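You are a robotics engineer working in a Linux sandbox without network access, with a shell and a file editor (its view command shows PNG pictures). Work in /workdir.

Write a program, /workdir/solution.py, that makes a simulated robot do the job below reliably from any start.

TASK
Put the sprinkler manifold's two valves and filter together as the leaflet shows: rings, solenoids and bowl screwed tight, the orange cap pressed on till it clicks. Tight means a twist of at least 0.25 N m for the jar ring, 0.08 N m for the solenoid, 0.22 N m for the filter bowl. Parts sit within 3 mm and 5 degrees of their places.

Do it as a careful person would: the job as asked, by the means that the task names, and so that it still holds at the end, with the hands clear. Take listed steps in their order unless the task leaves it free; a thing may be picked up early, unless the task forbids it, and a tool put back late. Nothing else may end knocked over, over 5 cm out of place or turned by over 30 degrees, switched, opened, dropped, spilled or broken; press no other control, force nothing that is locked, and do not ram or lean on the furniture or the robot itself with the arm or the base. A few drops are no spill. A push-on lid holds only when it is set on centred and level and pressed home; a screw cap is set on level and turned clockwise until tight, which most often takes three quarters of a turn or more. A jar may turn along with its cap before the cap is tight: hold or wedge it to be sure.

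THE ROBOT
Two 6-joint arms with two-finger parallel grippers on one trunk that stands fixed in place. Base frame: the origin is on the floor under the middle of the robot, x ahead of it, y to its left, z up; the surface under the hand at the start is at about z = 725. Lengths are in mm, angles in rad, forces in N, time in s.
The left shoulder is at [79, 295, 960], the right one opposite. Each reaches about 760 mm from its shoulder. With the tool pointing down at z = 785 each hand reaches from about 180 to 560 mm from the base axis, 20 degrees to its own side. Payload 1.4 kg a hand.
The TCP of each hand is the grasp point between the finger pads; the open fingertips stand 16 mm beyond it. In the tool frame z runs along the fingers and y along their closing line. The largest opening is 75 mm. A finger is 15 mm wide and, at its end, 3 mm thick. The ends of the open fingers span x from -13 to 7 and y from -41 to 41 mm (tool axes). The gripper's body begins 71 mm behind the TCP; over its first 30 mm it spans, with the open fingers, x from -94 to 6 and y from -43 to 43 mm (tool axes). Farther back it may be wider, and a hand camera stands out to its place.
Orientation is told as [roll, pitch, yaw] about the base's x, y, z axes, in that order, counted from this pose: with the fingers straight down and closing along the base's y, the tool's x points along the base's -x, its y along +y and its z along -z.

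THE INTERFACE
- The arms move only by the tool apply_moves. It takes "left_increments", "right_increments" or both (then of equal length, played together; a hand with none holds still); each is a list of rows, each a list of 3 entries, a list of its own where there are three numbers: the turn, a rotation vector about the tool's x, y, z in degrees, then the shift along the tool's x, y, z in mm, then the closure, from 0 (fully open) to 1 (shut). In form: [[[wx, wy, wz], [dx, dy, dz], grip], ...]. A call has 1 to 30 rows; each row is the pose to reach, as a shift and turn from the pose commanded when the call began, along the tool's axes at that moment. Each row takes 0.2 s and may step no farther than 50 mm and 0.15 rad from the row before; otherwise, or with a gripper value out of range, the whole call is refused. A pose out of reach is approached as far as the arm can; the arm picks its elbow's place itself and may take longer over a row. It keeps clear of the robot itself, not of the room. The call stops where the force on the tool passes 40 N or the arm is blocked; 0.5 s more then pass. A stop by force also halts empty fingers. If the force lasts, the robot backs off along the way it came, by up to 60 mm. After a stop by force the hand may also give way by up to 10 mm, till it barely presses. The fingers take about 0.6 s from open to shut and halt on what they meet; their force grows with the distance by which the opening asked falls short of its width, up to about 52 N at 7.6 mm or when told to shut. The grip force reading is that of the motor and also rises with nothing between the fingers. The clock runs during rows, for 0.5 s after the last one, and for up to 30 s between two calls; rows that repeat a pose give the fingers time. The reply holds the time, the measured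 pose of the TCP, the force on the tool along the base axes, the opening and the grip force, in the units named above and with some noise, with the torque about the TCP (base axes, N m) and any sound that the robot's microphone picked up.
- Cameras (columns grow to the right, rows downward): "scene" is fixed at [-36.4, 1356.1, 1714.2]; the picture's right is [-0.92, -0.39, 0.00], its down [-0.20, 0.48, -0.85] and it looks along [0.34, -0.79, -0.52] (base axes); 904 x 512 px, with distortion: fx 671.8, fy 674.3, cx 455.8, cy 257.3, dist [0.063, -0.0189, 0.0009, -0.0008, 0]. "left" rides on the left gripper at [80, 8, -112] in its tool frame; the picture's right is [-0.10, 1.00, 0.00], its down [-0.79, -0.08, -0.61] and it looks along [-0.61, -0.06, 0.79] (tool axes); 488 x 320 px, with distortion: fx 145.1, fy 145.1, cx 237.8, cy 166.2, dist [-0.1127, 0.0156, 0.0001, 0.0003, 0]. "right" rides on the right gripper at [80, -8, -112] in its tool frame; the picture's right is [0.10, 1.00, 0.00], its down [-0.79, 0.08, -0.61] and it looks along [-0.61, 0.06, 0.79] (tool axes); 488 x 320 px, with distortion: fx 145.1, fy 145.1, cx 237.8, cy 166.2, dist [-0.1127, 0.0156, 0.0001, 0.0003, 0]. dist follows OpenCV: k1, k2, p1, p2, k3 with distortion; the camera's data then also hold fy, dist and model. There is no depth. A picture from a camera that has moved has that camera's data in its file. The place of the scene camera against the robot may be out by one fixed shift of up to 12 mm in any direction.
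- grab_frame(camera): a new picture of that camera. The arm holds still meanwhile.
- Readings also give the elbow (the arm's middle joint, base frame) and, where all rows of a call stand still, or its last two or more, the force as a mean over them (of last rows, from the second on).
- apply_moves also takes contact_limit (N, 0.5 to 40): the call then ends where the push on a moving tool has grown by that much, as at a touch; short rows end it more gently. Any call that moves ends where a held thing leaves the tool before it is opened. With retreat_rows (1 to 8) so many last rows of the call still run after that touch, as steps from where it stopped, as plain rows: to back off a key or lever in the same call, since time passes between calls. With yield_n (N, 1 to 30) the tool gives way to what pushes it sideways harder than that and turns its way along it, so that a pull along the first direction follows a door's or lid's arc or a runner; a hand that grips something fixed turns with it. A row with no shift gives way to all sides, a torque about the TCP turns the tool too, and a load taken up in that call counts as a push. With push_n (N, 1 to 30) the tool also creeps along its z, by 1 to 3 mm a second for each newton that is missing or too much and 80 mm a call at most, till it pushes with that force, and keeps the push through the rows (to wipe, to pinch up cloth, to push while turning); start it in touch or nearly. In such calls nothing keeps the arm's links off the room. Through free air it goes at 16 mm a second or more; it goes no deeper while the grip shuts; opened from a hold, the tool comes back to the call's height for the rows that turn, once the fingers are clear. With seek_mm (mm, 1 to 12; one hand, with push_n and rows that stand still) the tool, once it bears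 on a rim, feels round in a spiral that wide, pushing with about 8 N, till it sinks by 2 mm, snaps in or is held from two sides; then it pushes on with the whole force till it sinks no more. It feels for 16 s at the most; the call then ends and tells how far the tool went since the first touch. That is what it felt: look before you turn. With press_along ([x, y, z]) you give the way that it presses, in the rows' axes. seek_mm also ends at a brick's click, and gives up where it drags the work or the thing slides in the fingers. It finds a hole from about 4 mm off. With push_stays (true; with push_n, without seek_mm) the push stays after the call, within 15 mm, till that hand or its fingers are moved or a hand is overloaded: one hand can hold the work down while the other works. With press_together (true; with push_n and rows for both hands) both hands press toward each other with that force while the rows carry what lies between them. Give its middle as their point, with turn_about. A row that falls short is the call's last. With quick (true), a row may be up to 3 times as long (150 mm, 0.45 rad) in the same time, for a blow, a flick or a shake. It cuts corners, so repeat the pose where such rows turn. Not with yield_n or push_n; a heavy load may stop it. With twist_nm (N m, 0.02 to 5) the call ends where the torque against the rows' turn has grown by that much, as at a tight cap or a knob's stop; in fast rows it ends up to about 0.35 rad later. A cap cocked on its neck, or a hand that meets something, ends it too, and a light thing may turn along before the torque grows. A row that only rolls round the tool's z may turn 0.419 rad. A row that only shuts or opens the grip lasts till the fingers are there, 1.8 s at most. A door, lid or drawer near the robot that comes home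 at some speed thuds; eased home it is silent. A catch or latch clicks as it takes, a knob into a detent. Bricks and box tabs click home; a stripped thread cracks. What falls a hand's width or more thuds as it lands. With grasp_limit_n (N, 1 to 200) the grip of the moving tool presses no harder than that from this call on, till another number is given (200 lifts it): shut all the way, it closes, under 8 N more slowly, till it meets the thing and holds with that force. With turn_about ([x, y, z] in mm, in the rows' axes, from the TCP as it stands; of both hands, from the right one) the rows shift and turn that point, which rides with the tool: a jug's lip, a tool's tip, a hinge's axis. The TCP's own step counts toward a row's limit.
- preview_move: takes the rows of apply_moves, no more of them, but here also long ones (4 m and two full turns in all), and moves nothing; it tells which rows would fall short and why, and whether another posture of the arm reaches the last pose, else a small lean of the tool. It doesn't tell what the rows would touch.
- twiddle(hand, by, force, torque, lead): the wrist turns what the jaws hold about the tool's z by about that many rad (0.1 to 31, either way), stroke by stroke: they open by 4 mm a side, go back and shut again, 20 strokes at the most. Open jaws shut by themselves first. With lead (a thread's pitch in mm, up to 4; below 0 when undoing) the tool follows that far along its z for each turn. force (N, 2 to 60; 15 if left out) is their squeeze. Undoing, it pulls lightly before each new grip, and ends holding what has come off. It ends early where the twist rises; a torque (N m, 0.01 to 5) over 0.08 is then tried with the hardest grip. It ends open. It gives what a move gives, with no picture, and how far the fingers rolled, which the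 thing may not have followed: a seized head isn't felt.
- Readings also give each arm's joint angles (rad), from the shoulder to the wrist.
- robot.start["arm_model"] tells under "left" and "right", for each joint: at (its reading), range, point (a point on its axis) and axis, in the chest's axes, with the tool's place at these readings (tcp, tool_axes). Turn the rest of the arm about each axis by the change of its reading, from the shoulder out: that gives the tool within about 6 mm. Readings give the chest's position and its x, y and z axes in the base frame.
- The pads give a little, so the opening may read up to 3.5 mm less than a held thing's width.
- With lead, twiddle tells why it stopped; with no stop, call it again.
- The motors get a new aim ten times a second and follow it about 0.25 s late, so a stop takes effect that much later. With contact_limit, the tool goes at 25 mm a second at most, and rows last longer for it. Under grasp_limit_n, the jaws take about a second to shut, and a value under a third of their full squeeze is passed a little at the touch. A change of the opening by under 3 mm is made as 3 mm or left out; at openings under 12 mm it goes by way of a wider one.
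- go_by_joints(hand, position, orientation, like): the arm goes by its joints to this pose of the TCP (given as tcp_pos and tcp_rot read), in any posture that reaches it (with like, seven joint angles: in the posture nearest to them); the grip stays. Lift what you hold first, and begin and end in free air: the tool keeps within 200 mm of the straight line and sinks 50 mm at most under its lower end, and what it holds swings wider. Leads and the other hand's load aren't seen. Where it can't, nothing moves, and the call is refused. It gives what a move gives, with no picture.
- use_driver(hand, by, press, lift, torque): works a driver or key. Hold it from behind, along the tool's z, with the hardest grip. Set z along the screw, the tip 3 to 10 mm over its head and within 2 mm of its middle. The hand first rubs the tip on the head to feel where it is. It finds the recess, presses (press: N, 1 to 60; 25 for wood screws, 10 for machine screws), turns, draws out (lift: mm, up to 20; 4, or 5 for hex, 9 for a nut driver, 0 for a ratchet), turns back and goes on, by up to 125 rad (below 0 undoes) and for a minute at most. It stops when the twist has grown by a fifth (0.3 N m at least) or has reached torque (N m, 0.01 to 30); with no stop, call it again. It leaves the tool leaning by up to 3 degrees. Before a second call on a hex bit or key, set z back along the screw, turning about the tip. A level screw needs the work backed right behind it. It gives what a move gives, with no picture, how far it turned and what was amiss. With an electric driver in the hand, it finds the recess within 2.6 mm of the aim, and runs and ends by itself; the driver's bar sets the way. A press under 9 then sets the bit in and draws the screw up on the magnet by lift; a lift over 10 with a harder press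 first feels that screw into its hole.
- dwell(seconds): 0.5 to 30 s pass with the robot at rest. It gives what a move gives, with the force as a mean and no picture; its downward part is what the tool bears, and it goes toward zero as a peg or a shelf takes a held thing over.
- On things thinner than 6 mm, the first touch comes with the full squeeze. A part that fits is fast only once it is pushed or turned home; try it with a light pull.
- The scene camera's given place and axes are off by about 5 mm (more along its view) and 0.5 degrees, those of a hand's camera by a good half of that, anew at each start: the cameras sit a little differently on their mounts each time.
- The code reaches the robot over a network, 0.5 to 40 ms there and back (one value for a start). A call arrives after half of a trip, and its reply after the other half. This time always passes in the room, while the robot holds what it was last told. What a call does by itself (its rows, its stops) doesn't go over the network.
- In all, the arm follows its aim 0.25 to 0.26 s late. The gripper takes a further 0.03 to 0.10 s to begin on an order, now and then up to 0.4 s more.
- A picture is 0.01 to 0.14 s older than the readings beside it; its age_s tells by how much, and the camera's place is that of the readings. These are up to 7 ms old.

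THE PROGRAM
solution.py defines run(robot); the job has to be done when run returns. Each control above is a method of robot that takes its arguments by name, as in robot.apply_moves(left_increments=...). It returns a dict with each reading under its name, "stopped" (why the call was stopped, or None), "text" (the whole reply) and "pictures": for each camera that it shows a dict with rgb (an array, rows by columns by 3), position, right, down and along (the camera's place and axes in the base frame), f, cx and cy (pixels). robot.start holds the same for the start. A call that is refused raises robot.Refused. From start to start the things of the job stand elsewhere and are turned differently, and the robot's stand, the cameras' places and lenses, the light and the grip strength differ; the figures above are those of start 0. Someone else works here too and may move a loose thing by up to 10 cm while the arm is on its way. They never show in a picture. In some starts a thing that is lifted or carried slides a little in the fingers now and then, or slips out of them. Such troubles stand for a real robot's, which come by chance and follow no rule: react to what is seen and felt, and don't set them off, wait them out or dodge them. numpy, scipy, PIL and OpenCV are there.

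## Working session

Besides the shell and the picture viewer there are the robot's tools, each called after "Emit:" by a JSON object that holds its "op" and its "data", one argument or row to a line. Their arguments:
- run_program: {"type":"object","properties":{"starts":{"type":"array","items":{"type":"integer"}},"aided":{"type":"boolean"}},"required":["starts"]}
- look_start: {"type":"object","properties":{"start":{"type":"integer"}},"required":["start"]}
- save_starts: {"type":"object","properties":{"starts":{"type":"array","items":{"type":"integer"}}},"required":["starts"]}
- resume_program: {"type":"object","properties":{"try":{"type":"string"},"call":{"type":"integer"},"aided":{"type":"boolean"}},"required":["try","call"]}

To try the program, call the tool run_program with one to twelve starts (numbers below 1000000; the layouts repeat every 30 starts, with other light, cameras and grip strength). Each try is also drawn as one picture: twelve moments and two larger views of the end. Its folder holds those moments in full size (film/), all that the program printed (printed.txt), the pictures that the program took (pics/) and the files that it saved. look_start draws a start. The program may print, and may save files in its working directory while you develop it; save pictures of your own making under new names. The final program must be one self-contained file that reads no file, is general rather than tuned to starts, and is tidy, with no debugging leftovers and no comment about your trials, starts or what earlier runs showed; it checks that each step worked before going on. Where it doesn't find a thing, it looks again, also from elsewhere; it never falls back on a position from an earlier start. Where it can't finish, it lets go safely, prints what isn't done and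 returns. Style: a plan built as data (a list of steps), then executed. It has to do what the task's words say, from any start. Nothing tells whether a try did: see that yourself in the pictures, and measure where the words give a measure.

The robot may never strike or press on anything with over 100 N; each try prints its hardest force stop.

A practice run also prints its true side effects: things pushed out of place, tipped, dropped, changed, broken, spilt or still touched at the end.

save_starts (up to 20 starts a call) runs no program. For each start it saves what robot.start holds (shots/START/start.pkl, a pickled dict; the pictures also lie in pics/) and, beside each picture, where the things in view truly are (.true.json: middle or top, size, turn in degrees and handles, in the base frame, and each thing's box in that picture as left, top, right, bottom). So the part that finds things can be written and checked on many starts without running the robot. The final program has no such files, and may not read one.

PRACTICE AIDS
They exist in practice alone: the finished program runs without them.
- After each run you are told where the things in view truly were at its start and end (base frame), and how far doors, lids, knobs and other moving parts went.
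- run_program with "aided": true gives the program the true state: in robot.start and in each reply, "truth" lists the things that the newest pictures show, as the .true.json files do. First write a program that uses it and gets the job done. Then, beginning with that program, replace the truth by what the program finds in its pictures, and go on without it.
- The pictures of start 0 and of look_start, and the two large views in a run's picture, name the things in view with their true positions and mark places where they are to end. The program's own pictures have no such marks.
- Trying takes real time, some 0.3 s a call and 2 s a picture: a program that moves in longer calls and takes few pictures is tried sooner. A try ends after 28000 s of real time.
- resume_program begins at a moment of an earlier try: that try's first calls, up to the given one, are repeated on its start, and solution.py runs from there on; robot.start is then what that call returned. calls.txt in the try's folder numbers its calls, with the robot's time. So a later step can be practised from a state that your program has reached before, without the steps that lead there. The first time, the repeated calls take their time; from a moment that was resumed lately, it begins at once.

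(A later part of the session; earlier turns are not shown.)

```bash
cd /workdir; cat src/f_bench.py src/h_plan.py
```

```text
# ---------------------------------------------------------------- the bench: looking and getting about

LINK = Lathe([(0, -40, MIRROR), (42, -40), (42, 40), (0, 40)])
UNSEEN = [(Box((-300, 230), (-360, 360), (-12, 95)), frame())]
CAMERA_NOISE = spread(.03 * DEG, .12)


def find_board(pictures):
    """The board's rough pose: a wooden oblong with a dark middle, on green, in the fixed camera."""
    view, cell = View(pictures["scene"]), 4
    xs, ys = np.arange(100, 1100, cell), np.arange(-800, 700, cell)
    pixels = view.project(np.stack(grid(xs, ys, [BOARD_TOP]), 1))
    red, green, blue = np.log(view.sample(pixels) + 10).T
    warmth = np.clip(2 * red - green - blue, -.2, .8) * view.shows(pixels)
    top = np.dstack([warmth.reshape(len(xs), -1), .5 * np.clip(green, 3.8, 4.8).reshape(len(xs), -1)])
    best = (-np.inf, None)
    for heading in np.arange(-24, 25, 3) * DEG:
        x, y, _ = (np.stack(grid(np.arange(-65, 66), np.arange(-100, 101), [0]), 1) * cell @ turn(Z, heading)).T
        wood = (abs(x) < BOARD_HALF[0]) & (abs(y) < BOARD_HALF[1])
        dark = (abs(x - 35) < 48) & (abs(y) < 122)
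        rim = (abs(x + 15) < BOARD_HALF[0] + 15) & (abs(y) < BOARD_HALF[1] + 20) & ~wood
        wood &= ~dark
        pattern = np.stack([wood / wood.sum() - .6 * rim / rim.sum() - .4 * dark / dark.sum(),
                            .4 * wood / wood.sum() - .4 * dark / dark.sum()], 1).reshape(131, 201, 2)
        score = cv2.matchTemplate(top.astype(np.float32), pattern.astype(np.float32), cv2.TM_CCORR)
        i, j = np.unravel_index(score.argmax(), score.shape)
        if score[i, j] > best[0]:
            best = score[i, j], frame(turn(Z, heading), (xs[i + 65], ys[j + 100], BOARD_TOP))
    return best[1]


def likeness(seen, expected):
    ratio = np.log((seen + 12) / (expected + 12))
    light = ratio.mean(-1, keepdims=True)
    return np.exp(-.5 * ((light[..., 0] / .45) ** 2 + (norm(ratio - light) / .18) ** 2))


def search(score, mean, covariance, rounds, draws, random):
    """The cross-entropy method: draw, keep the best and draw again around them."""
    for _ in range(rounds):
        tries = np.vstack([mean, random.multivariate_normal(mean, covariance, draws, method="eigh")])
        scores = score(tries)
        best = tries[np.argsort(-scores)[:draws // 8]]
        mean, covariance = best[:draws // 16].mean(0), .2 * covariance + .9 * np.cov(best.T)
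    return best[0], scores.max()


def part_balls(kind):
    """Balls along the rims and flanks of a part."""
    balls = []
    for radius, _, low, high in kind.shape.drums:
        z, a = grid(np.linspace(low + 1, high - 1, int((high - low) / 14) + 2),
                    np.linspace(0, 2 * np.pi, int(radius / 2) + 4, endpoint=False))
        balls.append(np.c_[(radius - 1) * np.cos(a), (radius - 1) * np.sin(a), z, 1 + 0 * z])
    return np.vstack(balls)


class Bench:
    """What is known of the board, the manifold, the parts and the two arms."""

    def __init__(self, robot):
        self.robot = robot
        self.arms = [Arm(robot, hand) for hand in SIDES]
        self.board = find_board(robot.start["pictures"])
        self.manifold, self.manifold_doubt = self.board, spread(0, 0)
        self.parts, self.surveyed = [], False
        self.loosen(.6)
        self.random = np.random.default_rng(0)

    def other(self, arm):
        return self.arms[arm is self.arms[0]]

    def loosen(self, play):
        """The manifold may have shifted between its cleats, and the board on the table."""
        self.manifold_doubt = self.manifold_doubt + spread((1e-5, 1e-5, play / 150), (play, play, 1e-3))
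        for arm in self.arms:
            arm.calibration.loosen(play)

    def fixture(self, *skipped):
        """The board, the manifold and the parts that are fitted to it."""
        return (placed(self.board, BOARD) + placed(self.manifold, MANIFOLD)
                + [p.body for p in self.parts if p.port and p not in skipped])

    def scenery(self, *skipped):
        """The table and the loose parts."""
        skipped += tuple(arm.part for arm in self.arms)
        return placed(self.board, TABLE) + [p.body for p in self.parts if not p.port and p not in skipped]

    def all_but(self, *skipped):
        return self.fixture(*skipped) + self.scenery(*skipped)

    def arm_bodies(self, arm):
        return arm.bodies(arm.pose) + [(LINK, shift(*p)) for p in arm.link_balls(arm.readings)]

    def obstacles(self, *skipped):
        return self.all_but(*skipped) + placed(self.board, SURROUNDINGS + ([] if self.surveyed else UNSEEN))

    # ---- looking

    def look(self, arm):
        """Take a picture with a hand's camera, and find the camera's pose by the fixture."""
        view = View(self.robot.grab_frame(camera=arm.hand)["pictures"][arm.hand])
        expected = view.pose = arm.calibration.camera(arm.readings)
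        doubt = arm.calibration.doubt(arm.readings) + CAMERA_NOISE
        others = self.scenery() + ([(arm.part.kind.shape, arm.pose @ arm.hold)] if arm.part else [])
        view.hands = arm.bodies(arm.pose) + self.arm_bodies(self.other(arm))
        view.balance(self.fixture() + others)
        fits = [self.fit_camera(arm, view, expected, doubt, others)]
        if fits[0][0] < .33:
            fits.append(self.fit_camera(arm, view, expected, doubt + spread(1 * DEG, 4), others))
        share, pose, manifold_motion, before, after = max(fits, key=lambda fit: fit[0])
        view.trusted = share > .25
        view.pose = pose if view.trusted else expected
        if view.trusted:
            # What the picture alone says is what the fit has gained over the prediction.
            stiffness = np.linalg.inv(before[:6, :6])
            noise = np.linalg.inv(np.linalg.inv(after[:6, :6]) - .9999 * stiffness)
            step = untwist(pose @ inverse(expected), expected[:3, 3])
            seen = twist(step + noise @ stiffness @ step, expected[:3, 3]) @ expected
            arm.calibration.learn(arm.readings, seen, noise + CAMERA_NOISE)
            self.shift_manifold(manifold_motion, after[6:, 6:])
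        view.hands[:len(PALM) + 2] = arm.bodies(view.pose @ inverse(arm.mount))
        seen_by(self, arm, view, locals())  #dbg
        return view

    def fit_camera(self, arm, view, expected, doubt, others):
        """Fit the camera and the manifold together: the share of the outline that was found, the
        camera's pose, the manifold's motion, and the doubt about both before and after."""
        view.pose, middle = expected, self.manifold[:3, 3]
        before = np.block([[doubt, np.zeros((6, 6))], [np.zeros((6, 6)), self.manifold_doubt]])
        blur = view.focal[0] * np.sqrt(np.trace(doubt[:3, :3]) + np.trace(doubt[3:, 3:]) / 200 ** 2)
        if blur > 6:
            self.place_roughly(view, doubt, others)
        for reach in (8, 5, 3) if blur > 4 else (5, 3):
            view.hands[:len(PALM) + 2] = arm.bodies(view.pose @ inverse(arm.mount))
            edges = find_edges(view, self.fixture(), others, reach)
            if edges is None:
                return 0, expected, frame(), before, before
            slopes = np.c_[-edges.slopes(view.eye), edges.slopes(middle) * (edges.owners >= len(BOARD))[:, None]]
            prior = np.r_[untwist(expected @ inverse(view.pose), view.eye), np.zeros(6)]
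            x, information, share = fit_edges([edges], slopes, prior, before * 3, reach)
            view.pose = twist(x[:6], view.eye) @ view.pose
        return share, view.pose, twist(x[6:], middle), before, np.linalg.inv(information / 3 + np.linalg.inv(before))

    def shift_manifold(self, motion, doubt):
        self.manifold, self.manifold_doubt = motion @ self.manifold, doubt
        for part in self.parts:
            if part.port:
                part.pose = motion @ part.pose

    def place_roughly(self, view, doubt, others):
        """Bring the camera near its pose by the colours of the board, the manifold and the table."""
        pixels = view.pixels(6)
        rays = view.rays(pixels)
        depth, colours, _ = cast(self.fixture() + others, view.eye, rays)
        free = cast(view.hands, view.eye, rays)[2] < 0
        mask = np.zeros(view.image.shape[:2], np.float32)
        mask[tuple(pixels[free].astype(int).T[::-1])] = 1
        mask = cv2.dilate(mask, np.ones((6, 6)))
        points = view.eye + rays * np.minimum(depth, 1e4)[:, None]
        near = (abs(carry(inverse(self.board), points) + [40, 0, 0]) < [185, 350, 100]).all(1)
        keep = self.random.permutation(np.flatnonzero(free & near & np.isfinite(colours[:, 0])))[:900]
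        soft, stiffness = cv2.GaussianBlur(view.image, None, 1.5), np.linalg.inv(doubt)

        def score(xs):
            pixels = view.project(carry(inverse(twist(xs, view.eye)), points[keep]))
            shown = view.sample(pixels, mask) * view.shows(pixels)
            return (((likeness(view.sample(pixels, soft), colours[keep]) - .5) * shown).sum(1)
                    - .5 * ((xs @ stiffness) * xs).sum(1))
        if len(keep):
            view.pose = twist(search(score, np.zeros(6), doubt * 1.5, 9, 240, self.random)[0], view.eye) @ view.pose

    # ---- getting about

    def room(self, arm, angles, obstacles, opening=None):
        """The least gap between the arm, with what it holds, and the obstacles, for each set of angles."""
        balls = hand_balls(arm["opening"] if opening is None else opening)
        if arm.part:
            load = part_balls(arm.part.kind)
            balls = np.vstack([balls, np.c_[carry(arm.hold, load[:, :3]), load[:, 3]]])
        links = arm.link_balls(angles)
        points = np.concatenate([carry(arm.tool_at(angles), balls[:, :3]), links], 1)
        radii = np.r_[balls[:, 3], np.full(links.shape[1], 40)]
        return np.minimum(gaps(obstacles, points, radii).min(1),
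                          gaps(self.arm_bodies(self.other(arm)), points[:, ::5], radii[::5] + 30).min(1))

    def route(self, arm, tool):
        """Joint readings that lead to a pose, over whatever stands between, and the room at each."""
        ends = np.array([arm.aim, tool])
        outward = unit((ends[:, :3, 3] - arm.shoulder[:3, 3]) * [1, 1, 0])
        obstacles = self.obstacles()
        wanted = np.minimum(self.room(arm, arm.angles_for(ends), obstacles) - 1.5, 14)
        best = (-np.inf, None)
        for level in (0, 50, 80, 110, 140, 175, 210):
            rise = np.maximum(BOARD_TOP + level - ends[:, 2, 3], 0)[:, None] * (level > 0)
            high = moved(ends, rise * (Z - .25 * outward))
            corners = arm.angles_for(np.array([ends[0], high[0], high[1], ends[1]]))
            if slack(corners[1:3]).min() < min(.02, slack(corners[[0, 3]]).min()) or np.isnan(corners).any():
                continue
            legs = [np.linspace(a, b, int(norm(b - a) / .035) + 2)[1:] for a, b in zip(corners, corners[1:])]
            path = np.vstack(legs)
            away = norm(arm.tool_at(path)[:, None, :3, 3] - ends[:, :3, 3])
            room = self.room(arm, path, obstacles)
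            spare = (room - np.minimum((wanted + .15 * away).min(1), 14)).min()
            if spare > best[0] and room.min() > min(wanted.min(), 4):
                best = spare, (path, room)
            if spare >= 0:
                break
        if best[1] is None:
            raise Trouble("no clear way for the arm")
        return best[1]

    def travel(self, arm, tool):
        if arm.adrift:
            arm.go_by_joints(arm.command)
        path, room = self.route(arm, tool)
        if not arm.follow(path, np.clip(1.3 * minimum_filter1d(room, 5), 7, 28 if arm.part else 39)):
            raise Trouble("the arm was stopped on its way")
        arm.adrift = norm(arm.command[:3, 3] - arm.reading[:3, 3]) > 5

    def rest_pose(self, arm):
        return tool_pose(arm.shoulder[:3, 3] + (240, 110 * arm.side, -20), 25 * DEG * arm.side)

    def park(self, arm):
        if norm(arm.pose[:3, 3] - self.rest_pose(arm)[:3, 3]) > 40:
            self.travel(arm, self.rest_pose(arm))

    def viewpoints(self, arm, target, distance=150, elevation=55 * DEG, aside=0.):
        """Tool poses that show a point, with their costs, the nearest to the wish first."""
        offset = target - arm.shoulder[:3, 3]
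        swing, tilt, below, far = grid(np.arange(-60, 61, 15) * DEG, np.arange(-20, 51, 10) * DEG,
                                       np.array([4, 12, 22]) * DEG, distance * np.array([1, 1.2, 1.45, 1.75, 2.1]))
        heading = np.arctan2(offset[1], offset[0]) + swing
        tools = tool_pose(np.zeros(3), heading, tilt)
        sight = tool_pose(np.zeros(3), heading, tilt + below)[:, :3, 2]
        tools[:, :3, 3] = target - far[:, None] * sight - (tools @ arm.mount)[:, :3, 3]
        angles = arm.angles_for(tools)
        cost = (3 * np.log(far / distance) + 2 * abs(np.pi / 2 - tilt - below - elevation)
                + abs(swing - aside) + abs(below - 12 * DEG))
        order = [i for i in np.argsort(cost) if slack(angles[i]) > .1]
        obstacles = self.obstacles()
        for first in range(0, len(order), 25):
            some = np.array(order[first:first + 25])
            for i in some[self.room(arm, angles[some], obstacles) > 18]:
                yield cost[i], tools[i]

    def look_at(self, arm, target, **wish):
        for _, tool in self.viewpoints(arm, target, **wish):
            self.travel(arm, tool)
            return self.look(arm)
        raise Trouble("no place to look from")

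    def survey(self):
        """Pictures of the whole working area; the first ones also calibrate the hands."""
        stations = [(-60, 60, 0), (-130, 20, -30), (40, 130, 25), (-170, 160, 25), (-110, 270, -20),
                    (60, 280, -30), (50, 260, 30)]
        views = []
        for arm in self.arms:
            self.park(self.other(arm))
            own = []
            for x, y, aside in stations:
                target = carry(self.board, (x, y * arm.side, 0))
                own.append(self.look_at(arm, target, distance=220, aside=aside * DEG * arm.side))
            if not self.surveyed:
                arm.find_fingers(own[:4])
            views += [view for view in own if view.trusted]
        return views
# ---------------------------------------------------------------- planning grips and regrips

ROLLS = np.arange(36) * 10 * DEG
CORNERS = np.array([(6.5, 0, 16), (-6, 0, 16), (-94, 43, -69), (-94, -43, -69), (6, 45, -48), (6, -45, -48),
                    (105, 22, -105), (105, -22, -105), (-80, 0, -115)])


def open_width(radius):
    return min(2 * radius + 13, FULL_OPENING)


class Grips:
    """The ways to hold a kind of part, but for the roll about its axis."""
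    known = {}

    def __init__(self, kind):
        grips = []
        for (radius, low, high), tilt, beyond in product(kind.bands, np.arange(-180, 180, 5) * DEG, (3.5, 7, 11, 16)):
            # The fingertips reach that far beyond the part's axis.
            tool, forward = tool_pose(np.zeros(3), 0., tilt), 1 if tilt >= 0 else -1
            tips = carry(tool, CORNERS[:2])
            heights = np.arange(low - 10, high + 10, max((high - low) / 25, .5)) - tips[:, 2].mean()
            tools = shift(forward * (beyond - (forward * tips[:, 0]).max()), 0, heights) @ tool
            line = np.arange(low + .125, high, .25)
            x, _, z = np.moveaxis(carry(inverse(tools), np.outer(line, Z)), -1, 0)
            inset = np.minimum.reduce([16 - z, 6.5 - x, x + 9, (x - np.interp(z, *FINGER.T[:2])) * .7, z + 15])
            touch = np.clip(inset / 4, 0, 1)
            length = touch.sum(1) / 4 + 1e-6
            balls = hand_balls(2 * radius)
            points = carry(tools, balls[:, :3])
            good = np.flatnonzero(((kind.shape.distance(points, radius + .5) - balls[:, 3] > 1.2)
                                   & (kind.shape.distance(points) - balls[:, 3] > -.2)).all(1)
                                  & (length > min(2.4, .15 * (high - low))))
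            cost = (8 / np.clip(length, 1.5, 18) + abs(touch @ line / (4 * length) - kind.length / 2) / 60
                    + 4 / np.clip(inset.max(1), 1.5, 7))
            if len(good):
                some = {good[cost[good].argmin()], *good[np.linspace(0, len(good) - 1, 4).round().astype(int)]}
                grips += [(tools[i], radius, cost[i]) for i in sorted(some)]
        self.tools, self.radii, self.costs = (np.array(a) for a in zip(*grips))
        self.costs -= self.costs.min()

    @classmethod
    def of(cls, kind):
        if kind not in cls.known:
            cls.known[kind] = cls(kind)
        return cls.known[kind]


def way_out(tools):
    """The direction in which open fingers leave a part: up and back, square to the closing line."""
    closing = tools[..., :3, 1]
    return unit(Z - closing * closing[..., 2:] - .5 * tools[..., :3, 2])


def reach_cost(angles):
    spare = slack(angles)
    return np.where(spare > .06, .06 / np.maximum(spare, .06) + .1 * norm(angles[..., 4:]) ** 2, np.inf)


class Stance:
    """A pose of a part, with the cost of each grip and roll for each arm. The costs are first
    guessed from reach alone; those that matter are then checked against the obstacles."""

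    def __init__(self, bench, kind, pose, obstacles, wanted=None, toll=0., sweep=0):
        self.bench, self.pose, self.obstacles, self.toll = bench, pose, obstacles, toll
        self.grips = Grips.of(kind)
        self.rolled = pose @ frame(turn(Z, ROLLS))
        self.costs = np.full((2, len(self.grips.costs), len(ROLLS)), np.inf, np.float32)
        self.checked = np.zeros(self.costs.shape[:2], bool)
        self.sweep = sweep
        for a, arm in enumerate(bench.arms):
            chosen = np.flatnonzero(np.ones(len(self.grips.costs)) if wanted is None else wanted[a])
            upward = np.einsum("rj,gjk->grk", self.rolled[:, 2], self.grips.tools[chosen])
            lowest = (upward[..., :3] @ CORNERS.T).min(-1) + upward[..., 3]
            g, r = np.nonzero((lowest > BOARD_TOP - BOARD_THICK + .5) & (upward[..., 2] < -.15))
            tools = self.rolled[r] @ self.grips.tools[chosen[g]]
            self.costs[a, chosen[g], r] = reach_cost(arm.angles_for(tools)) + 3 * tools[:, 2, 1] ** 2
        self.least = self.with_sweep(self.costs).min(-1)

    def with_sweep(self, costs):
        """A part that is to be screwed must also be free to turn clockwise for some way."""
        return np.max([np.roll(costs, k, -1) for k in range(self.sweep + 1)], 0)

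    def check(self, a, g):
        arm, rolls = self.bench.arms[a], np.flatnonzero(np.isfinite(self.costs[a, g]))
        tools, radius = self.rolled[rolls] @ self.grips.tools[g], self.grips.radii[g]
        back = moved(tools, 25 * way_out(tools))
        balls = np.vstack([hand_balls(open_width(radius)), finger_balls(2 * radius)])
        tips = balls[:, 2] > 5
        room = gaps(self.obstacles, carry(tools, balls[:, :3]), balls[:, 3], 10)
        at_tips = room[:, tips].min(1)
        elsewhere = np.minimum(room[:, ~tips].min(1),
                               gaps(self.obstacles, carry(back, balls[:, :3]), balls[:, 3], 10).min(1))
        penalty = 1 / np.clip(at_tips, .1, 4) + 5 / np.maximum(elsewhere, .1) - .75
        free = (at_tips > .6) & (elsewhere > 2) & (slack(arm.angles_for(back)) > .03)
        self.costs[a, g, rolls] += np.where(free, penalty, np.inf)
        self.least[a, g], self.checked[a, g] = self.with_sweep(self.costs[a, g]).min(), True

    def tool(self, a, g):
        return self.rolled[self.with_sweep(self.costs[a, g]).argmin()] @ self.grips.tools[g]


@dataclass
class Leg:
    """One carry of a part, with the tool's poses for taking it and for setting it down."""
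    arm: Arm
    radius: float
    take: np.ndarray
    put: np.ndarray
    target: np.ndarray
    last: bool


def turned_over(kind, pose):
    return pose @ frame(turn(X, np.pi), Z * kind.length)


def resting_poses(kind):
    """The ways in which a part lies still on a level floor at the origin, standing first."""
    r, z = kind.shape.corners.T
    hull = cv2.convexHull(np.c_[r, z].astype(np.float32))[:, 0].astype(float)
    poses = [frame()]
    for a, b in zip(hull, np.roll(hull, -1, 0)):
        side, centre = unit(b - a), np.array([0, kind.length / 2]) - a
        if min(a[0], b[0]) > 0 and side[1] > .3 and 2 < centre @ side < norm(b - a) - 2:
            pose = frame(turn(Y, np.arctan2(side[1], -side[0])))
            poses.append(lowered(kind, moved(pose, -carry(pose, kind.shape.middle))))
    return poses


def lowered(kind, pose, floor=0.):
    """The pose, moved up or down till the part touches a level floor."""
    r, z = kind.shape.corners.T
    lowest = pose[2, 3] + (z * pose[2, 2] - r * norm(pose[2, :2])).min()
    return moved(pose, Z * (floor - lowest))


def free_spots(bench, part, count=9):
    """Level places on the table and the board, well apart, with room around them."""
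    size = part.kind.shape.radius + 4
    x, y = grid(np.arange(-290, -50, 15.), np.arange(-300, 301, 15.))
    floors = np.where(x < -BOARD_HALF[0], -BOARD_THICK, 0)
    spots = carry(bench.board, np.c_[x, y, floors])
    things = bench.fixture(part)[1:] + bench.scenery(part)[1:]
    room = gaps(things, spots + 8 * Z, size, 50)
    spots = spots[(room > 8) & (abs(x + BOARD_HALF[0]) > size) & (spots[:, 0] > 280)]
    if not len(spots):
        return []
    worth = gaps(things, spots + 8 * Z, size, 50) - abs(spots[:, 1]) / 15
    chosen = []
    while len(chosen) < count and np.isfinite(worth).any():
        chosen.append(spots[worth.argmax()])
        worth[norm(spots - chosen[-1]) < 55] = -np.inf
    return chosen


def cheapest(layers):
    """The cheapest way through one stance of each layer: its cost and its legs (from, to, arm, grip)."""
    while True:
        grip_costs = layers[0][0].grips.costs
        totals, trail = np.zeros(len(layers[0])), []
        for before, after in zip(layers, layers[1:]):
            leaving = np.array([s.least for s in before]) + totals[:, None, None]
            arriving = np.array([s.least + s.toll for s in after]) + leaving.min(0) + grip_costs
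            totals = arriving.min((1, 2))
            trail.append((before, after, leaving.argmin(0), arriving))
        k, legs = totals.argmin(), []
        if not np.isfinite(totals[k]):
            return np.inf, None
        for before, after, source, arriving in reversed(trail):
            a, g = np.unravel_index(arriving[k].argmin(), arriving[k].shape)
            legs.insert(0, (before[source[a, g]], after[k], a, g))
            k = source[a, g]
        unchecked = [(s, a, g) for *ends, a, g in legs for s in ends if not s.checked[a, g]]
        if not unchecked:
            return totals.min(), legs
        for stance, a, g in unchecked:
            if not stance.checked[a, g]:
                stance.check(a, g)


def plan_leg(bench, part, goal, sweep=0):
    """The first leg of the best way to bring a part to its goal, by up to two places on the bench."""
    kind, obstacles = part.kind, bench.obstacles(part)
    starts = [Stance(bench, kind, pose, obstacles)
              for pose in [part.pose] + [turned_over(kind, part.pose)] * kind.reversible]
    end = Stance(bench, kind, goal, obstacles, sweep=sweep)
    cost, legs = cheapest([starts, [end]])
    if cost > 6:
        wanted = np.isfinite(np.min([s.least for s in starts + [end]], 0))
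        stops = []
        for spot in free_spots(bench, part):
            standing, *lying = resting_poses(kind)
            stops.append(Stance(bench, kind, moved(standing, spot), obstacles, wanted, 2))
            if abs(part.axis[2] - 1) > .3:
                leans = (0, -9 * DEG, 9 * DEG) if kind.length < 2 * kind.radius else (0,)
                for pose, lean, heading in product(lying, leans, np.arange(8) * 45 * DEG):
                    pose = lowered(kind, frame(turn(Z, heading) @ turn(Y, lean)) @ pose)
                    stops.append(Stance(bench, kind, moved(pose, spot), obstacles, wanted, 2.5 + 6 * abs(lean)))
        for count in (1, 2):
            if stops and cost > 7 * count - 1:
                cost, legs = min((cost, legs), cheapest([starts] + [stops] * count + [[end]]), key=lambda c: c[0])
    if legs is None:
        raise Trouble(f"no way to take the {kind.name}")
    note("plan", kind.name, cost, [(bench.arms[a].hand, round(np.arctan2(s.grips.tools[g][0, 2], -s.grips.tools[g][2, 2]) / DEG), np.round(carry(s.grips.tools[g], 16 * Z)[2], 1).item(), np.round(t.pose[:3, 2:].T.ravel(), 1).tolist()) for s, t, a, g in legs])  #dbg
    start, stop, a, g = legs[0]
    part.pose = start.pose
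    return Leg(bench.arms[a], start.grips.radii[g], start.tool(a, g), stop.tool(a, g), stop.pose, stop is end)
```

```bash
cd /workdir; cat src/i_skills.py dev/harness.py solution.py dev/tr.py dev/build.py
```

```text
# ---------------------------------------------------------------- taking and setting down

def refit(bench, part, views, doubt, reaches=(5, 3)):
    """Fit a part's pose to pictures; tell the share of its outline that was found."""
    motion, _, share = fit_bodies(views, [part.body], bench.all_but(part), part.middle, doubt, reaches)
    note("refit", part.kind.name, len(views), untwist(motion, part.middle) * ([57] * 3 + [1] * 3), share)  #dbg
    part.pose = motion @ part.pose
    mark(bench, part, views)  #dbg
    return share


def tool_for(target, hold, near):
    """The tool's pose that brings a held part to the target, rolled to be most like another."""
    m = target[:3, :3].T @ near[:3, :3] @ hold[:3, :3]
    return target @ frame(turn(Z, np.arctan2(m[1, 0] - m[0, 1], m[0, 0] + m[1, 1]))) @ inverse(hold)


def home_in(arm, tool, point, away, across, height=1., bias=np.zeros(6), tries=4):
    """Come to a pose from one side, again and again, till what the joints' friction leaves of
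    the way is made up for. The miss is judged at a point; the correction is returned."""
    for attempt in range(tries):
        aim = twist(bias, point) @ tool
        if attempt:
            arrived = arm.through([moved(aim, k * away + s * tool[:3, 1])
                                   for k, s in ((.7, 0), (1, 2), (1, 0), (.65, 0), (.3, 0), (0, 0), (0, 0))])
        else:
            arrived = arm.straight(aim, 7)
        if not arrived:
            raise Trouble("the hand was stopped")
        miss = untwist(tool @ inverse(arm.pose), point)
        note("miss", miss * ([57] * 3 + [1] * 3))  #dbg
        if norm(miss[3:5]) < across and abs(miss[5]) < height or attempt == tries - 1:
            return bias + np.r_[np.zeros(5), miss[5]] / 2
        bias = bias + np.clip(miss, -3, 3) * (.8 if attempt < 1 else .55)


def come_near(bench, arm, tool):
    """Travel to where the open fingers have a straight way to a pose and are still clear of all."""
    backs = moved(tool, np.array([30, 42, 55, 70])[:, None] * way_out(tool))
    angles = arm.angles_for(backs)
    worth = np.where(slack(angles) > .02, np.minimum(bench.room(arm, angles, bench.obstacles()), 11), -np.inf)
    bench.travel(arm, backs[worth.argmax()])


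def take(bench, part, leg):
    arm = leg.arm
    bench.park(bench.other(arm))
    grip = inverse(part.pose) @ leg.take
    arm.set_opening(open_width(leg.radius))
    come_near(bench, arm, leg.take)
    part.views.append(bench.look(arm))
    refit(bench, part, part.views, spread(.3 * DEG, (1, 1, .3)))
    tool = part.pose @ grip
    home_in(arm, tool, tool[:3, 3], 6 * way_out(tool), 1.4, 1.2, tries=3)
    arm.squeeze(part.kind.squeeze)
    note("shut", arm["opening"], 2 * leg.radius, arm["gripper_force"])  #dbg
    if not -5 < arm["opening"] - 2 * leg.radius < 2:
        raise Trouble(f"the fingers missed the {part.kind.name}")
    # The fingers bring the part's axis into their middle plane.
    hold = inverse(arm.pose) @ part.pose @ shift(*part.kind.shape.middle)
    hold = frame(turn(unit(np.cross(Y, hold[:3, 2])), np.arcsin(hold[1, 2])) @ hold[:3, :3], hold[:3, 3] * [1, 0, 1])
    arm.part, arm.hold, part.views, part.port = part, hold @ shift(*-part.kind.shape.middle), [], None
    if not arm.straight(moved(arm.aim, 22 * Z), 6):
        raise Trouble(f"the {part.kind.name} slipped")


def check_hold(bench, arm, views):
    part = arm.part
    part.pose = arm.pose @ arm.hold
    share = refit(bench, part, views, spread(1.5 * DEG, .9))
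    arm.hold = inverse(arm.pose) @ part.pose
    return share


def watch(bench, arm, point):
    """Bring the other hand's camera to where it sees a point from the side."""
    watcher = bench.other(arm)
    own = unit((point - (arm.pose @ arm.mount)[:3, 3]) * [1, 1, 0])
    choices = []
    for cost, tool in islice(bench.viewpoints(watcher, point, 160, 35 * DEG, -30 * DEG * watcher.side), 30):
        sight = unit((point - (tool @ watcher.mount)[:3, 3]) * [1, 1, 0])
        choices.append((cost + 3 * (sight @ own) ** 2, tool))
    if not choices:
        return []
    bench.travel(watcher, min(choices, key=lambda choice: choice[0])[1])
    return [watcher]


def let_go(arm):
    part, width = arm.part, arm["opening"]
    part.pose = arm.pose @ arm.hold
    arm.through([arm.pose])
    arm.set_opening(open_width(width / 2 + 1))
    arm.part = None
    arm.straight(moved(arm.aim, 30 * way_out(arm.aim)), 7)


def set_down(bench, leg):
    arm, part = leg.arm, leg.arm.part
    bench.travel(arm, moved(tool_for(leg.target, arm.hold, leg.put), 20 * Z))
    check_hold(bench, arm, [bench.look(arm)])
    arm.straight(moved(tool_for(leg.target, arm.hold, leg.put), -3.5 * Z), 5)
    let_go(arm)
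    part.pose = frame(leg.target[:3, :3], np.r_[part.pose[:2, 3], leg.target[2, 3]])
    part.views = [bench.look(arm)]
    refit(bench, part, part.views, spread(1 * DEG, (2, 2, .3)))


# ---------------------------------------------------------------- fitting

@dataclass(frozen=True)
class Step:
    """Heights are those of the part's foot above the board."""
    kind: Kind
    port: str
    narrows: tuple          # where it has to find its way into or over something
    rest: float             # where it comes to rest
    guides: tuple = ()      # the kinds of parts that it is aimed at, if not the port itself
    home: float = None      # where it is once it has been screwed or pressed on
    torque: float = None    # N m

    def pose(self, bench, height):
        return bench.manifold @ shift(*PORTS[self.port], height)


def sight(bench, step, arms):
    """Measure the held part against its guides in the same pictures, so the cameras' errors cancel."""
    views = [bench.look(arm) for arm in arms]
    parts = [p for p in bench.parts if p.port == step.port and p.kind in step.guides]
    guides = [p.body for p in parts] or placed(bench.manifold, [MOUTHS[step.port]])
    top = max(pose[2, 3] + shape.corners[:, 1].max() for shape, pose in guides)
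    others = [body for body in bench.all_but(*parts) if parts or norm(body[1][:3, 3] - guides[0][1][:3, 3]) > 1]
    others.append((step.kind.shape, arms[0].pose @ arms[0].hold))
    centre = np.r_[step.pose(bench, 0)[:2, 3], top]
    for view in views:
        doubt = spread(1e-4, (.9, .9, .2), along(unit(centre - view.eye))[:3, :3])
        motion, _, share = fit_bodies([view], guides, others, centre, doubt, (3,), above=top - 40)
        note("guide", untwist(motion, centre)[3:], share)  #dbg
        view.pose, view.hands = inverse(motion) @ view.pose, placed(inverse(motion), view.hands)
    return check_hold(bench, arms[0], views)


def height_of(bench, arm):
    return (inverse(bench.manifold) @ arm.pose @ arm.hold)[2, 3]


def insert(bench, step, arms, near):
    """Lower the held part through each narrow. Where it comes down on a rim it is wiggled, then
    lifted, measured again and brought down a little to one side."""
    arm, bias = arms[0], np.zeros(6)

    def tool_at(height):
        return tool_for(step.pose(bench, height), arm.hold, near)

    def sinks_to(height):
        aim = twist(bias, point) @ moved(tool_at(max(height, step.rest - 2)), aside)
        for wiggle in (0, 2.5):
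            if wiggle:
                arm.through([moved(aim, wiggle * turn(Z, a) @ X) for a in np.arange(9) * 70 * DEG] + [aim])
            else:
                arm.straight(aim, 3)
            state(bench, arm, step, f"sink {height:.1f} wiggle {wiggle}")  #dbg
            if height_of(bench, arm) < max(height, step.rest) + 2.2:
                return True
        return False

    for narrow in step.narrows:
        point = step.pose(bench, narrow)[:3, 3]
        for attempt in range(9):
            aside = turn(Z, 2.4 * attempt) @ X * .9 * (attempt > 1)
            if attempt % 3 < 2 and narrow == step.narrows[0]:
                bias = home_in(arm, tool_at(narrow + 4), point, 5 * Z, 1.5, 2, bias, 1)
                sight(bench, step, arms)
            bias = home_in(arm, moved(tool_at(narrow + 2.5), aside), point, 5 * Z, .45, 1.2, bias)
            state(bench, arm, step, "entry")  #dbg
            if sinks_to(narrow - 6):
                break
        else:
            raise Trouble(f"the {step.kind.name} does not go in")
    if step.narrows[-1] - 6 > step.rest - 1:
        sinks_to(step.rest - 2)
    return twist(bias, point) @ tool_at(step.rest)


def press(bench, arm, step, aim):
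    """Push the held part straight down, harder and harder, till it clicks."""
    point, bias = step.pose(bench, step.rest)[:3, 3], np.zeros(6)
    start = arm.pose
    for force in (5, 10, 15, 20, 26, 32):
        angles = arm.angles_for(twist(bias, point) @ aim)
        arm.follow([angles + arm.give(angles, point, -force * Z)], 3)
        state(bench, arm, step, f"press {force}")  #dbg
        if "click" in arm.reply["text"]:
            break
        bias = bias + untwist(start @ inverse(arm.pose), point) * [.5, .5, .5, .7, .7, 0]
    arm.follow([arm.angles_for(aim)], 6)


def best_stroke(bench, part):
    """The arm, the tool's first pose, the angle and the radius for the strokes that screw a part on."""
    stance, choices = Stance(bench, part.kind, part.pose, bench.obstacles(part)), []
    for stance.sweep in (13, 11, 9, 7, 5, 3):
        stance.least = stance.with_sweep(stance.costs).min(-1)
        while np.isfinite(stance.least).any():
            costs = stance.least + stance.grips.costs + 25 / stance.sweep
            a, g = np.unravel_index(costs.argmin(), costs.shape)
            if stance.checked[a, g]:
                choices.append((costs[a, g], bench.arms[a], stance.tool(a, g), stance.sweep * 10 * DEG,
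                                stance.grips.radii[g]))
                break
            stance.check(a, g)
    if not choices:
        raise Trouble(f"no way to turn the {part.kind.name}")
    return min(choices, key=lambda choice: choice[0])[1:]


def arc(tool, centre, start, end):
    """Poses of the tool on its way clockwise round an upright axis."""
    angles = np.linspace(start, end, int(abs(end - start) / .14) + 2)[1:]
    return twist(np.outer(-angles, np.eye(6)[2]), centre) @ tool


def twist_felt(arm, centre):
    lever = (arm.pose[:3, 3] - centre) / 1000
    return arm["moment"][2] + np.cross(lever, arm["wrist_force"])[2]
import sys,os,time,pickle,traceback,io,json
os.environ.setdefault('OMP_NUM_THREADS','1')
import numpy as np,cv2
import build
np.set_printoptions(precision=2,suppress=True,linewidth=220)
S=build.load()
class Logged:
    """wraps the robot: counts calls, keeps readings and truth"""
    def __init__(s,robot,n=0):
        s.r=robot;s.start=robot.start;s.Refused=robot.Refused;s.n=n;s.log=[];s.truth=robot.start.get('truth');s.wall=0
    def __getattr__(s,name):
        if name.startswith('__'): raise AttributeError(name)
        f=getattr(s.r,name)
        def call(**k):
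            s.n+=1;t=time.time();r=f(**k);s.wall+=time.time()-t
            if r.get('truth'): s.truth=r['truth']
            s.log.append(dict({a:b for a,b in r.items() if a!='pictures'},n=s.n,call=name,args=k));s.lastpic=r.get('pictures') or getattr(s,'lastpic',None)
            return r
        return call
class P(pickle.Pickler):
    def persistent_id(s,o):
        if isinstance(o,Logged): return 'robot'
        if isinstance(o,S.Kind): return 'k:'+o.name
        if isinstance(o,(S.Lathe,S.Box)) and id(o) in SHAPES: return 's:'+SHAPES[id(o)]
    def reducer_override(s,o):
        if isinstance(o,S.View):
            d=dict(o.__dict__,colours=None);d['image']=cv2.imencode('.png',np.clip(o.image*.8+.5,0,255).astype(np.uint8))[1]
            return mkview,(d,)
        return NotImplemented
def mkview(d):
    v=S.View.__new__(S.View);v.__dict__.update(d);v.image=cv2.imdecode(d['image'],-1).astype(np.float32)/.8;return v
def named():
    d={'k'+k.name:k.shape for k in S.KINDS};d['link']=S.LINK
    d.update({f'f{i}':x for i,x in enumerate(S.FINGER_SHAPES)});d.update({f'p{i}':x[0] for i,x in enumerate(S.PALM)});return d
NAMED=named();SHAPES={id(v):k for k,v in NAMED.items()}
def dump(o,f): P(open(f,'wb')).dump(o)
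def undump(f,robot=None):
    class U(pickle.Unpickler):
        def persistent_load(s,i): return robot if i=='robot' else NAMED[i[2:]] if i[0]=='s' else [k for k in S.KINDS if k.name==i[2:]][0]
    return U(open(f,'rb')).load()
def gam(im,g=.7): return (255*(np.clip(im,0,255)/255.)**g).astype(np.uint8)
def closeup(v,c,half,px=300,bodies=(),others=None):
    o=v.eye;z=S.unit(np.array(c)-o);x=S.unit(np.cross(z,S.Z+1e-3));y=np.cross(z,x);d=S.norm(c-o)
    g=(np.arange(px)-px/2+.5)*half*2/px;Xs=c+g[None,:,None]*x+g[:,None,None]*y
    im=gam(cv2.remap(v.image,v.project(Xs).astype(np.float32),None,cv2.INTER_CUBIC))
    for k,(sh,M) in enumerate(bodies):
        Pn=S.carry(M,sh.outline(S.carry(S.inverse(M),o))[0]);vis=S.cast(list(bodies),o,S.unit(Pn-o))[0]>S.norm(Pn-o)-1
        q=Pn[vis]-o;u=np.c_[q@x,q@y]/(q@z)[:,None]*d*px/2/half+px/2-.5
        for a in u[(abs(u)<2000).all(1)]: cv2.circle(im,tuple(np.round(a*16).astype(int)),10,[(0,255,0),(255,0,255),(0,255,255)][min(k,2)],-1,cv2.LINE_AA,4)
    return im
def overlay(v,bodies,s=2):
    im=cv2.resize(gam(v.image),None,fx=s,fy=s,interpolation=cv2.INTER_CUBIC)
    for sh,M in bodies:
        Pn=S.carry(M,sh.outline(S.carry(S.inverse(M),v.eye))[0]);vis=S.cast(list(bodies),v.eye,S.unit(Pn-v.eye))[0]>S.norm(Pn-v.eye)-1
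        u=v.project(Pn[vis])
        for a in u[v.shows(u)]: cv2.circle(im,tuple(np.round(((a+.5)*s-.5)*16).astype(int)),9,(0,255,0),-1,cv2.LINE_AA,4)
    return np.ascontiguousarray(im[::-1,::-1])
def sheet(ims,cols,name,labels=None):
    ims=[np.ascontiguousarray(i).copy() for i in ims]
    if labels is not None:
        for i,l in zip(ims,labels): cv2.putText(i,str(l),(3,14),0,.45,(255,255,255),3);cv2.putText(i,str(l),(3,14),0,.45,(200,0,0),1)
    while len(ims)%cols: ims.append(ims[0]*0)
    cv2.imwrite(name if '/' in name or name.endswith('g') else f'/workdir/tmp/{name}.png',np.vstack([np.hstack(ims[k:k+cols]) for k in range(0,len(ims),cols)])[...,::-1])
TW=np.array([57.3]*3+[1]*3)
def begin(robot,n=0):
    R=Logged(robot,n);out=open('trace.txt','w');t0=time.time();R.views=[]
    def note(*a): print(R.n,*[np.round(x,2) if isinstance(x,(float,np.ndarray,np.floating)) else x for x in a],file=out,flush=True)
    def seen_by(b,arm,v,L):
        v.n=R.n;v.hand=arm.hand;R.views.append(dict(n=R.n,hand=arm.hand,angles=arm.readings,pose=v.pose,hands=list(v.hands),gain=v.image[::40,::40].mean((0,1)),trusted=v.trusted,manifold=b.manifold))
        note('look',arm.hand,'share',L['share'],'fits',len(L['fits']),'step',S.untwist(v.pose@S.inverse(L['expected']),L['arm'].pose[:3,3])*TW,'man',S.untwist(b.manifold@S.inverse(b.board),b.board[:3,3])[2:5]*TW[2:5])
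    S.note=note;S.seen_by=seen_by;R.note=note;R.t0=t0
    return R
def end(R,b=None):
    R.note('wall',round(time.time()-R.t0),'robot',round(R.wall),'cpu',round(time.process_time()))
    dump(dict(bench=b,views=R.views,log=R.log),'end.pkl')
def truth_of(i):
    T={}
    for c in ['scene','left','right']:
        for t in json.load(open(f'/workdir/shots/{i%30}/pics/000_{c}.true.json'))['things']:
            if 'size' in t: T[(t['name'],tuple(t['centre']))]=t
    return list(T.values())
KIND={k.name:k for k in S.KINDS};KIND['flush cap']=S.CAP
def true_pose(t):
    """truth gives no heading for the axis of a lying part: yaw is that of its x or y axis"""
    k=KIND[t['name']];c=np.array(t['centre'],float);h=np.radians(t['yaw']);tl=np.radians(t['tilt'])
    L=54 if k is S.SOLENOID else k.length
    return [S.frame(S.turn(S.Z,h+d)@S.turn(S.Y,tl),c)@S.shift(z=-L/2) for d in (np.arange(24)*np.pi/12 if 3<t['tilt']<177 else [0])]
def seed_parts(b,views,truth):
    T={(t['name'],tuple(t['centre'])):t for t in truth if 'size' in t and t['name'] in KIND}
    g=[t for t in T.values() if t['name']=='gasket'][0]['centre'];b.W=b.board@S.inverse(S.shift(g[0]+8,g[1]+212,737))
    for t in T.values():
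        k=KIND[t['name']];c=S.carry(b.W,t['centre']);V=sorted([v for v in views if v.shows(v.project(c),8)],key=lambda v:S.norm(v.eye-c))[:5];best=[]
        for M in true_pose(t):
            M=b.W@M
            if views:
                m,_,sh=S.fit_bodies(V,[(k.shape,M)],b.all_but(),c,S.spread(.03 if t['tilt']%180 else 1e-4,(.7,.7,.3)),(3,));best.append((sh,m@M))
            else: best.append((np.random.rand(),M))
        b.parts.append(S.Part(k,max(best,key=lambda a:a[0])[1],views=V))
    b.surveyed=True
import sys
sys.path.insert(0,'/workdir/dev')
from exp import *
V6=[S.DIAPHRAGM,S.SPRING,S.BONNET,S.RING,S.PLUNGER,S.SOLENOID];F4=[S.GASKET,S.SCREEN,S.BOWL,S.CAP]
def run(robot):
    R=begin(robot);hooks(R);b=None;n=start_no()
    seq,g={0:(V6,0),2:(V6,0),5:(V6[:3]+V6[4:],0),6:(F4,2),9:(F4,4),12:(F4,8),13:(F4[:2],16),15:(F4[2:],4),17:(V6[:3]+V6[4:],0),18:(F4[:2],3),19:(F4[:2],6),22:(F4[1:],1)}[n]
    S.GASKET.squeeze=g
    try:
        b=S.Bench(R);V=b.survey();seed_parts(b,V,truth_of(n));save(R,b,'survey');dump(V,'survey.pkl');del V
        for k in seq:
            try: do(R,b,steps('middle valve')[k],{S.RING:12,S.SOLENOID:8,S.BOWL:15}.get(k))
            except S.Trouble as e:
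                R.note('TROUBLE',e)
                if k is not S.GASKET: break
                for a in b.arms: a.set_opening(75);a.part=None;a.straight(S.moved(a.aim,30*S.Z))
    except Exception: R.note(traceback.format_exc())
    finally: finish(R,b)
import re,sys
f=sys.argv[1];lo,hi=int(sys.argv[2]),int(sys.argv[3]);skip=sys.argv[4] if len(sys.argv)>4 else 'look|miss|fingers|refit'
import glob
f=glob.glob(f'/workdir/runs/{f.split("_")[0].zfill(3)}_start{f.split("_")[1]}/trace.txt')[0];n=0
for l in open(f).read().splitlines():
    if l.split() and l.split()[0].isdigit(): n=int(l.split()[0])
    if re.search(skip,l) or not lo<=n<=hi: continue
    l=re.sub(r' +',' ',l).replace('[ ','[').replace(' ]',']').replace(' None []','').replace(' []','').replace("'foot_top_z': ",'').replace('.0,',',').replace('.0]',']')
    l=re.sub(r'(-?\d+\.\d)\d(?=[ \]])',lambda m:m.group(1) if 'M [' not in l[:m.start()] and 'refit' not in l and 'look' not in l else m.group(0),l)
    print(l[:200])
"""python build.py  -> writes solution.py (final, debug lines stripped) ; load() -> module with debug lines"""
import glob,sys,types,re
def source(debug):
    parts=[open(f).read() for f in sorted(glob.glob('/workdir/src/[a-z]_*.py'))]
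    s='\n\n'.join(parts)
    return s if debug else ''.join(l for l in s.splitlines(True) if not l.rstrip().endswith('#dbg'))
def load():
    m=types.ModuleType('sol');sys.modules['sol']=m
    m.note=lambda *a:None;m.seen_by=lambda *a:None;m.mark=lambda *a:None;m.state=lambda *a:None
    for f in sorted(glob.glob('/workdir/src/[a-z]_*.py')): exec(compile(open(f).read(),f,'exec'),m.__dict__)
    return m
if __name__=='__main__': open('/workdir/solution.py','w').write(source(False))
```

```bash
cd /workdir; python dev/tr.py 12_0 33 999 'look|miss|refit|guide|fingers|entry' | cut -c1-190 | head -90
```

```text
40 shut 16.8 19.2 3.7
45 hover [-0.6 0.1 62.0 1.4 -0.3] lag [2.4 -0.1 -0.1] Fz 2.5
45 TRUTH diaphragm [630, 49, 813] tilt 0 yaw -166.0 est-true [-0.0 1.0 -0.9]
53 sink 36.0 wiggle 0 [-0.2 0.2 36.6 0.1 -0.0] lag [1.1 -0.9 -1.0] Fz 2.1
54 sink 33.3 wiggle 0 [0.8 -0.3 35.3 -0.1 0.1] lag [0.1 -0.3 -2.3] Fz 2.8
59 TRUTH diaphragm [631, 49, 786] tilt 0 yaw -167.0 est-true [-0.5 0.1 -0.9]
59 RESULT diaphragm [0.0 -0.9 35.0] [-0.7 0.8]
60 plan spring 1.0 [('left', 40, 6.7, [-0, -0, 1, 612.6, 55.9, 792])]
65 shut 13.6 13.6 6.4
70 hover [-1.0 -1.8 72.6 -0.2 -0.3] lag [0.5 -0.3 -0.9] Fz 0.8
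70 TRUTH spring [629, 48, 820] tilt 0 yaw 69.0 est-true [0.3 0.0 -1.3]
78 sink 55.3 wiggle 0 [-0.0 -0.1 56.3 0.1 0.1] lag [0.4 -0.1 -2.3] Fz 1.6
79 sink 53.0 wiggle 0 [-0.0 -0.3 54.2 0.1 0.1] lag [0.5 -0.0 -2.4] Fz 1.8
84 TRUTH spring [631, 50, 801] tilt 0 yaw 70.0 est-true [-0.6 0.0 -0.1]
84 RESULT spring [-0.2 0.0 54.8] [-0.0 0.0]
85 plan bonnet 0.2 [('left', 50, 12.2, [-0, 0, 1, 612.5, 56, 783.3])]
91 shut 31.8 32.6 25.2
96 hover [-6.5 0.7 84.5 0.8 -1.5] lag [2.1 -0.1 -0.0] Fz 1.4
96 TRUTH bonnet [623, 51, 845] tilt 1 yaw -103.0 est-true [1.1 -1.1 -0.5]
103 sink 44.0 wiggle 0 [0.9 -1.9 47.8 -0.2 0.4] lag [0.1 0.5 -4.0] Fz 6.7
108 TRUTH bonnet [631, 50, 807] tilt 0 yaw -102.0 est-true [0.1 -1.2 -0.6]
108 RESULT bonnet [0.1 -0.7 46.3] [0.9 -0.5]
109 plan jar ring 1.5 [('left', 50, 7, [-0, 0, 1, 612.7, 55.8, 785])]
116 shut 58.4 58.8 25.2
121 hover [-1.8 0.3 103.9 0.4 -0.3] lag [1.3 -0.2 -0.8] Fz 0.7
121 TRUTH jar ring [628, 50, 850] tilt 0 yaw 159.0 est-true [0.8 0.1 -0.3]
128 sink 53.5 wiggle 0 [-0.3 -0.1 53.2 0.1 -0.0] lag [0.7 -0.9 -0.8] Fz 1.1
129 sink 46.0 wiggle 0 [-0.7 -0.3 47.0 0.2 0.0] lag [1.1 -0.7 -2.1] Fz 4.7
131 first [-0.3 -1.5 47.5 0.0 0.4] lag [-0.2 0.2 -3.7] Fz 2.2
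135 TRUTH jar ring [631, 50, 794] tilt 0 yaw 121.0 est-true [-0.5 -1.2 -0.2]
135 RESULT jar ring [-0.2 -0.7 48.0] [-0.3 0.1]
135 stroke left 90.0 65.0 [4.2 1.5 9.1]
140 turn 0 z 48.0 grip 13.0 57.7 57.7 0.0 -0.2 [-3.6 0.1 0.4]
145 turn 1 z 47.2 grip 15.8 57.7 57.7 0.2 -0.2 [-11.3 0.8 1.4]
150 turn 2 z 46.5 grip 15.9 57.7 57.7 0.1 -0.3 [-9.5 0.3 1.3]
153 TRUTH jar ring [630, 50, 792] tilt 0 yaw -148.0 est-true [0.1 -0.2 -0.3]
153 AT jar ring [0.1 -0.4 45.8] [-0.0 0.2]
156 turn 3 z 45.8 grip 14.8 57.7 57.7 0.2 -0.5 [-8.8 0.4 2.5]
161 turn 4 z 45.1 grip 14.7 57.7 57.7 0.1 -0.7 [-8.5 -0.6 2.4]
166 turn 5 z 44.3 grip 14.3 57.7 57.7 0.1 -0.5 [-9.2 -1.1 2.3]
169 TRUTH jar ring [630, 50, 790] tilt 0 yaw -58.0 est-true [-0.0 0.3 -0.4]
169 AT jar ring [0.3 -0.1 43.7] [-0.2 0.2]
172 turn 6 z 43.7 grip 14.4 57.7 57.7 0.2 -0.7 [-8.6 -1. 2.]
177 turn 7 z 43.0 grip 14.3 57.7 57.7 0.1 -0.3 [-9.6 -0.1 1.8]
182 turn 8 z 42.2 grip 15.1 57.7 57.7 0.1 -0.1 [-9.2 0.7 2.6]
185 TRUTH jar ring [630, 50, 788] tilt 0 yaw 32.0 est-true [0.1 0.3 -0.6]
185 AT jar ring [0.4 -0.3 41.5] [-0.3 0.2]
188 turn 9 z 41.5 grip 14.7 57.7 57.7 0.2 -0.5 [-8.4 -1.5 2.4]
193 turn 10 z 40.8 grip 14.2 57.7 57.7 0.1 -0.7 [-8.7 -0.3 1.5]
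198 turn 11 z 40.0 grip 9.0 57.7 58.1 0.3 -0.4 [-10.9 0.3 3.1]
201 TRUTH jar ring [630, 50, 786] tilt 0 yaw 145.0 est-true [0.2 0.7 -1.0]
201 AT jar ring [0.1 -0.3 39.2] [0.8 0.8]
207 turn 12 z 39.2 grip 18.6 57.7 58.4 0.5 -1.3 0.5 -0.8 0.6 -1.0 0.5 -0.7 [-11.3 0. 3.7]
210 TRUTH jar ring [630, 50, 786] tilt 0 yaw 137.0 est-true [0.4 0.3 -0.5]
210 AT jar ring [0.5 -0.3 39.6] [-0.3 -0.1]
216 turn 13 z 39.6 grip 25.6 57.7 58.1 0.6 -2.0 0.6 -1.6 0.6 -1.6 0.5 -1.1 [-10.7 -1. 3.1]
219 TRUTH jar ring [630, 50, 786] tilt 0 yaw 136.0 est-true [0.6 0.4 -0.4]
219 AT jar ring [0.6 -0.1 39.7] [-0.6 -0.5]
224 stopped left stopped in row 3 (left hand): the held thing left the tool; the commanded pose is now the measured one
224 turn 14 z 39.7 grip 40.3 57.7 29.0 0.8 -3.4 0.6 -2.0 0.1 0.0 stopped in row 3 (left hand): the held thing left the tool; the commanded pose is now the measured one [-1.1 -0.4 -0.4]
227 TRUTH jar ring [609, 61, 786] tilt 0 yaw 132.0 est-true [20.9 -10.1 0.2]
227 AT jar ring [-0.2 -0.0 40.5] [0.6 0.9]
229 TRUTH jar ring [609, 61, 786] tilt 0 yaw 132.0 est-true [20.8 -10.4 -0.7]
229 RESULT jar ring [-0.2 -0.0 39.4] [0.1 -1.3]
229 plan plunger 2.7 [('left', 55, 25.9, [-0, -0, 1, 612.1, 56.7, 814.2])]
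232 stopped left stopped in row 9 (left hand): the held thing left the tool; the commanded pose is now the measured one
232 TROUBLE the arm was stopped on its way
232 wall 752 robot 726 cpu 21
```

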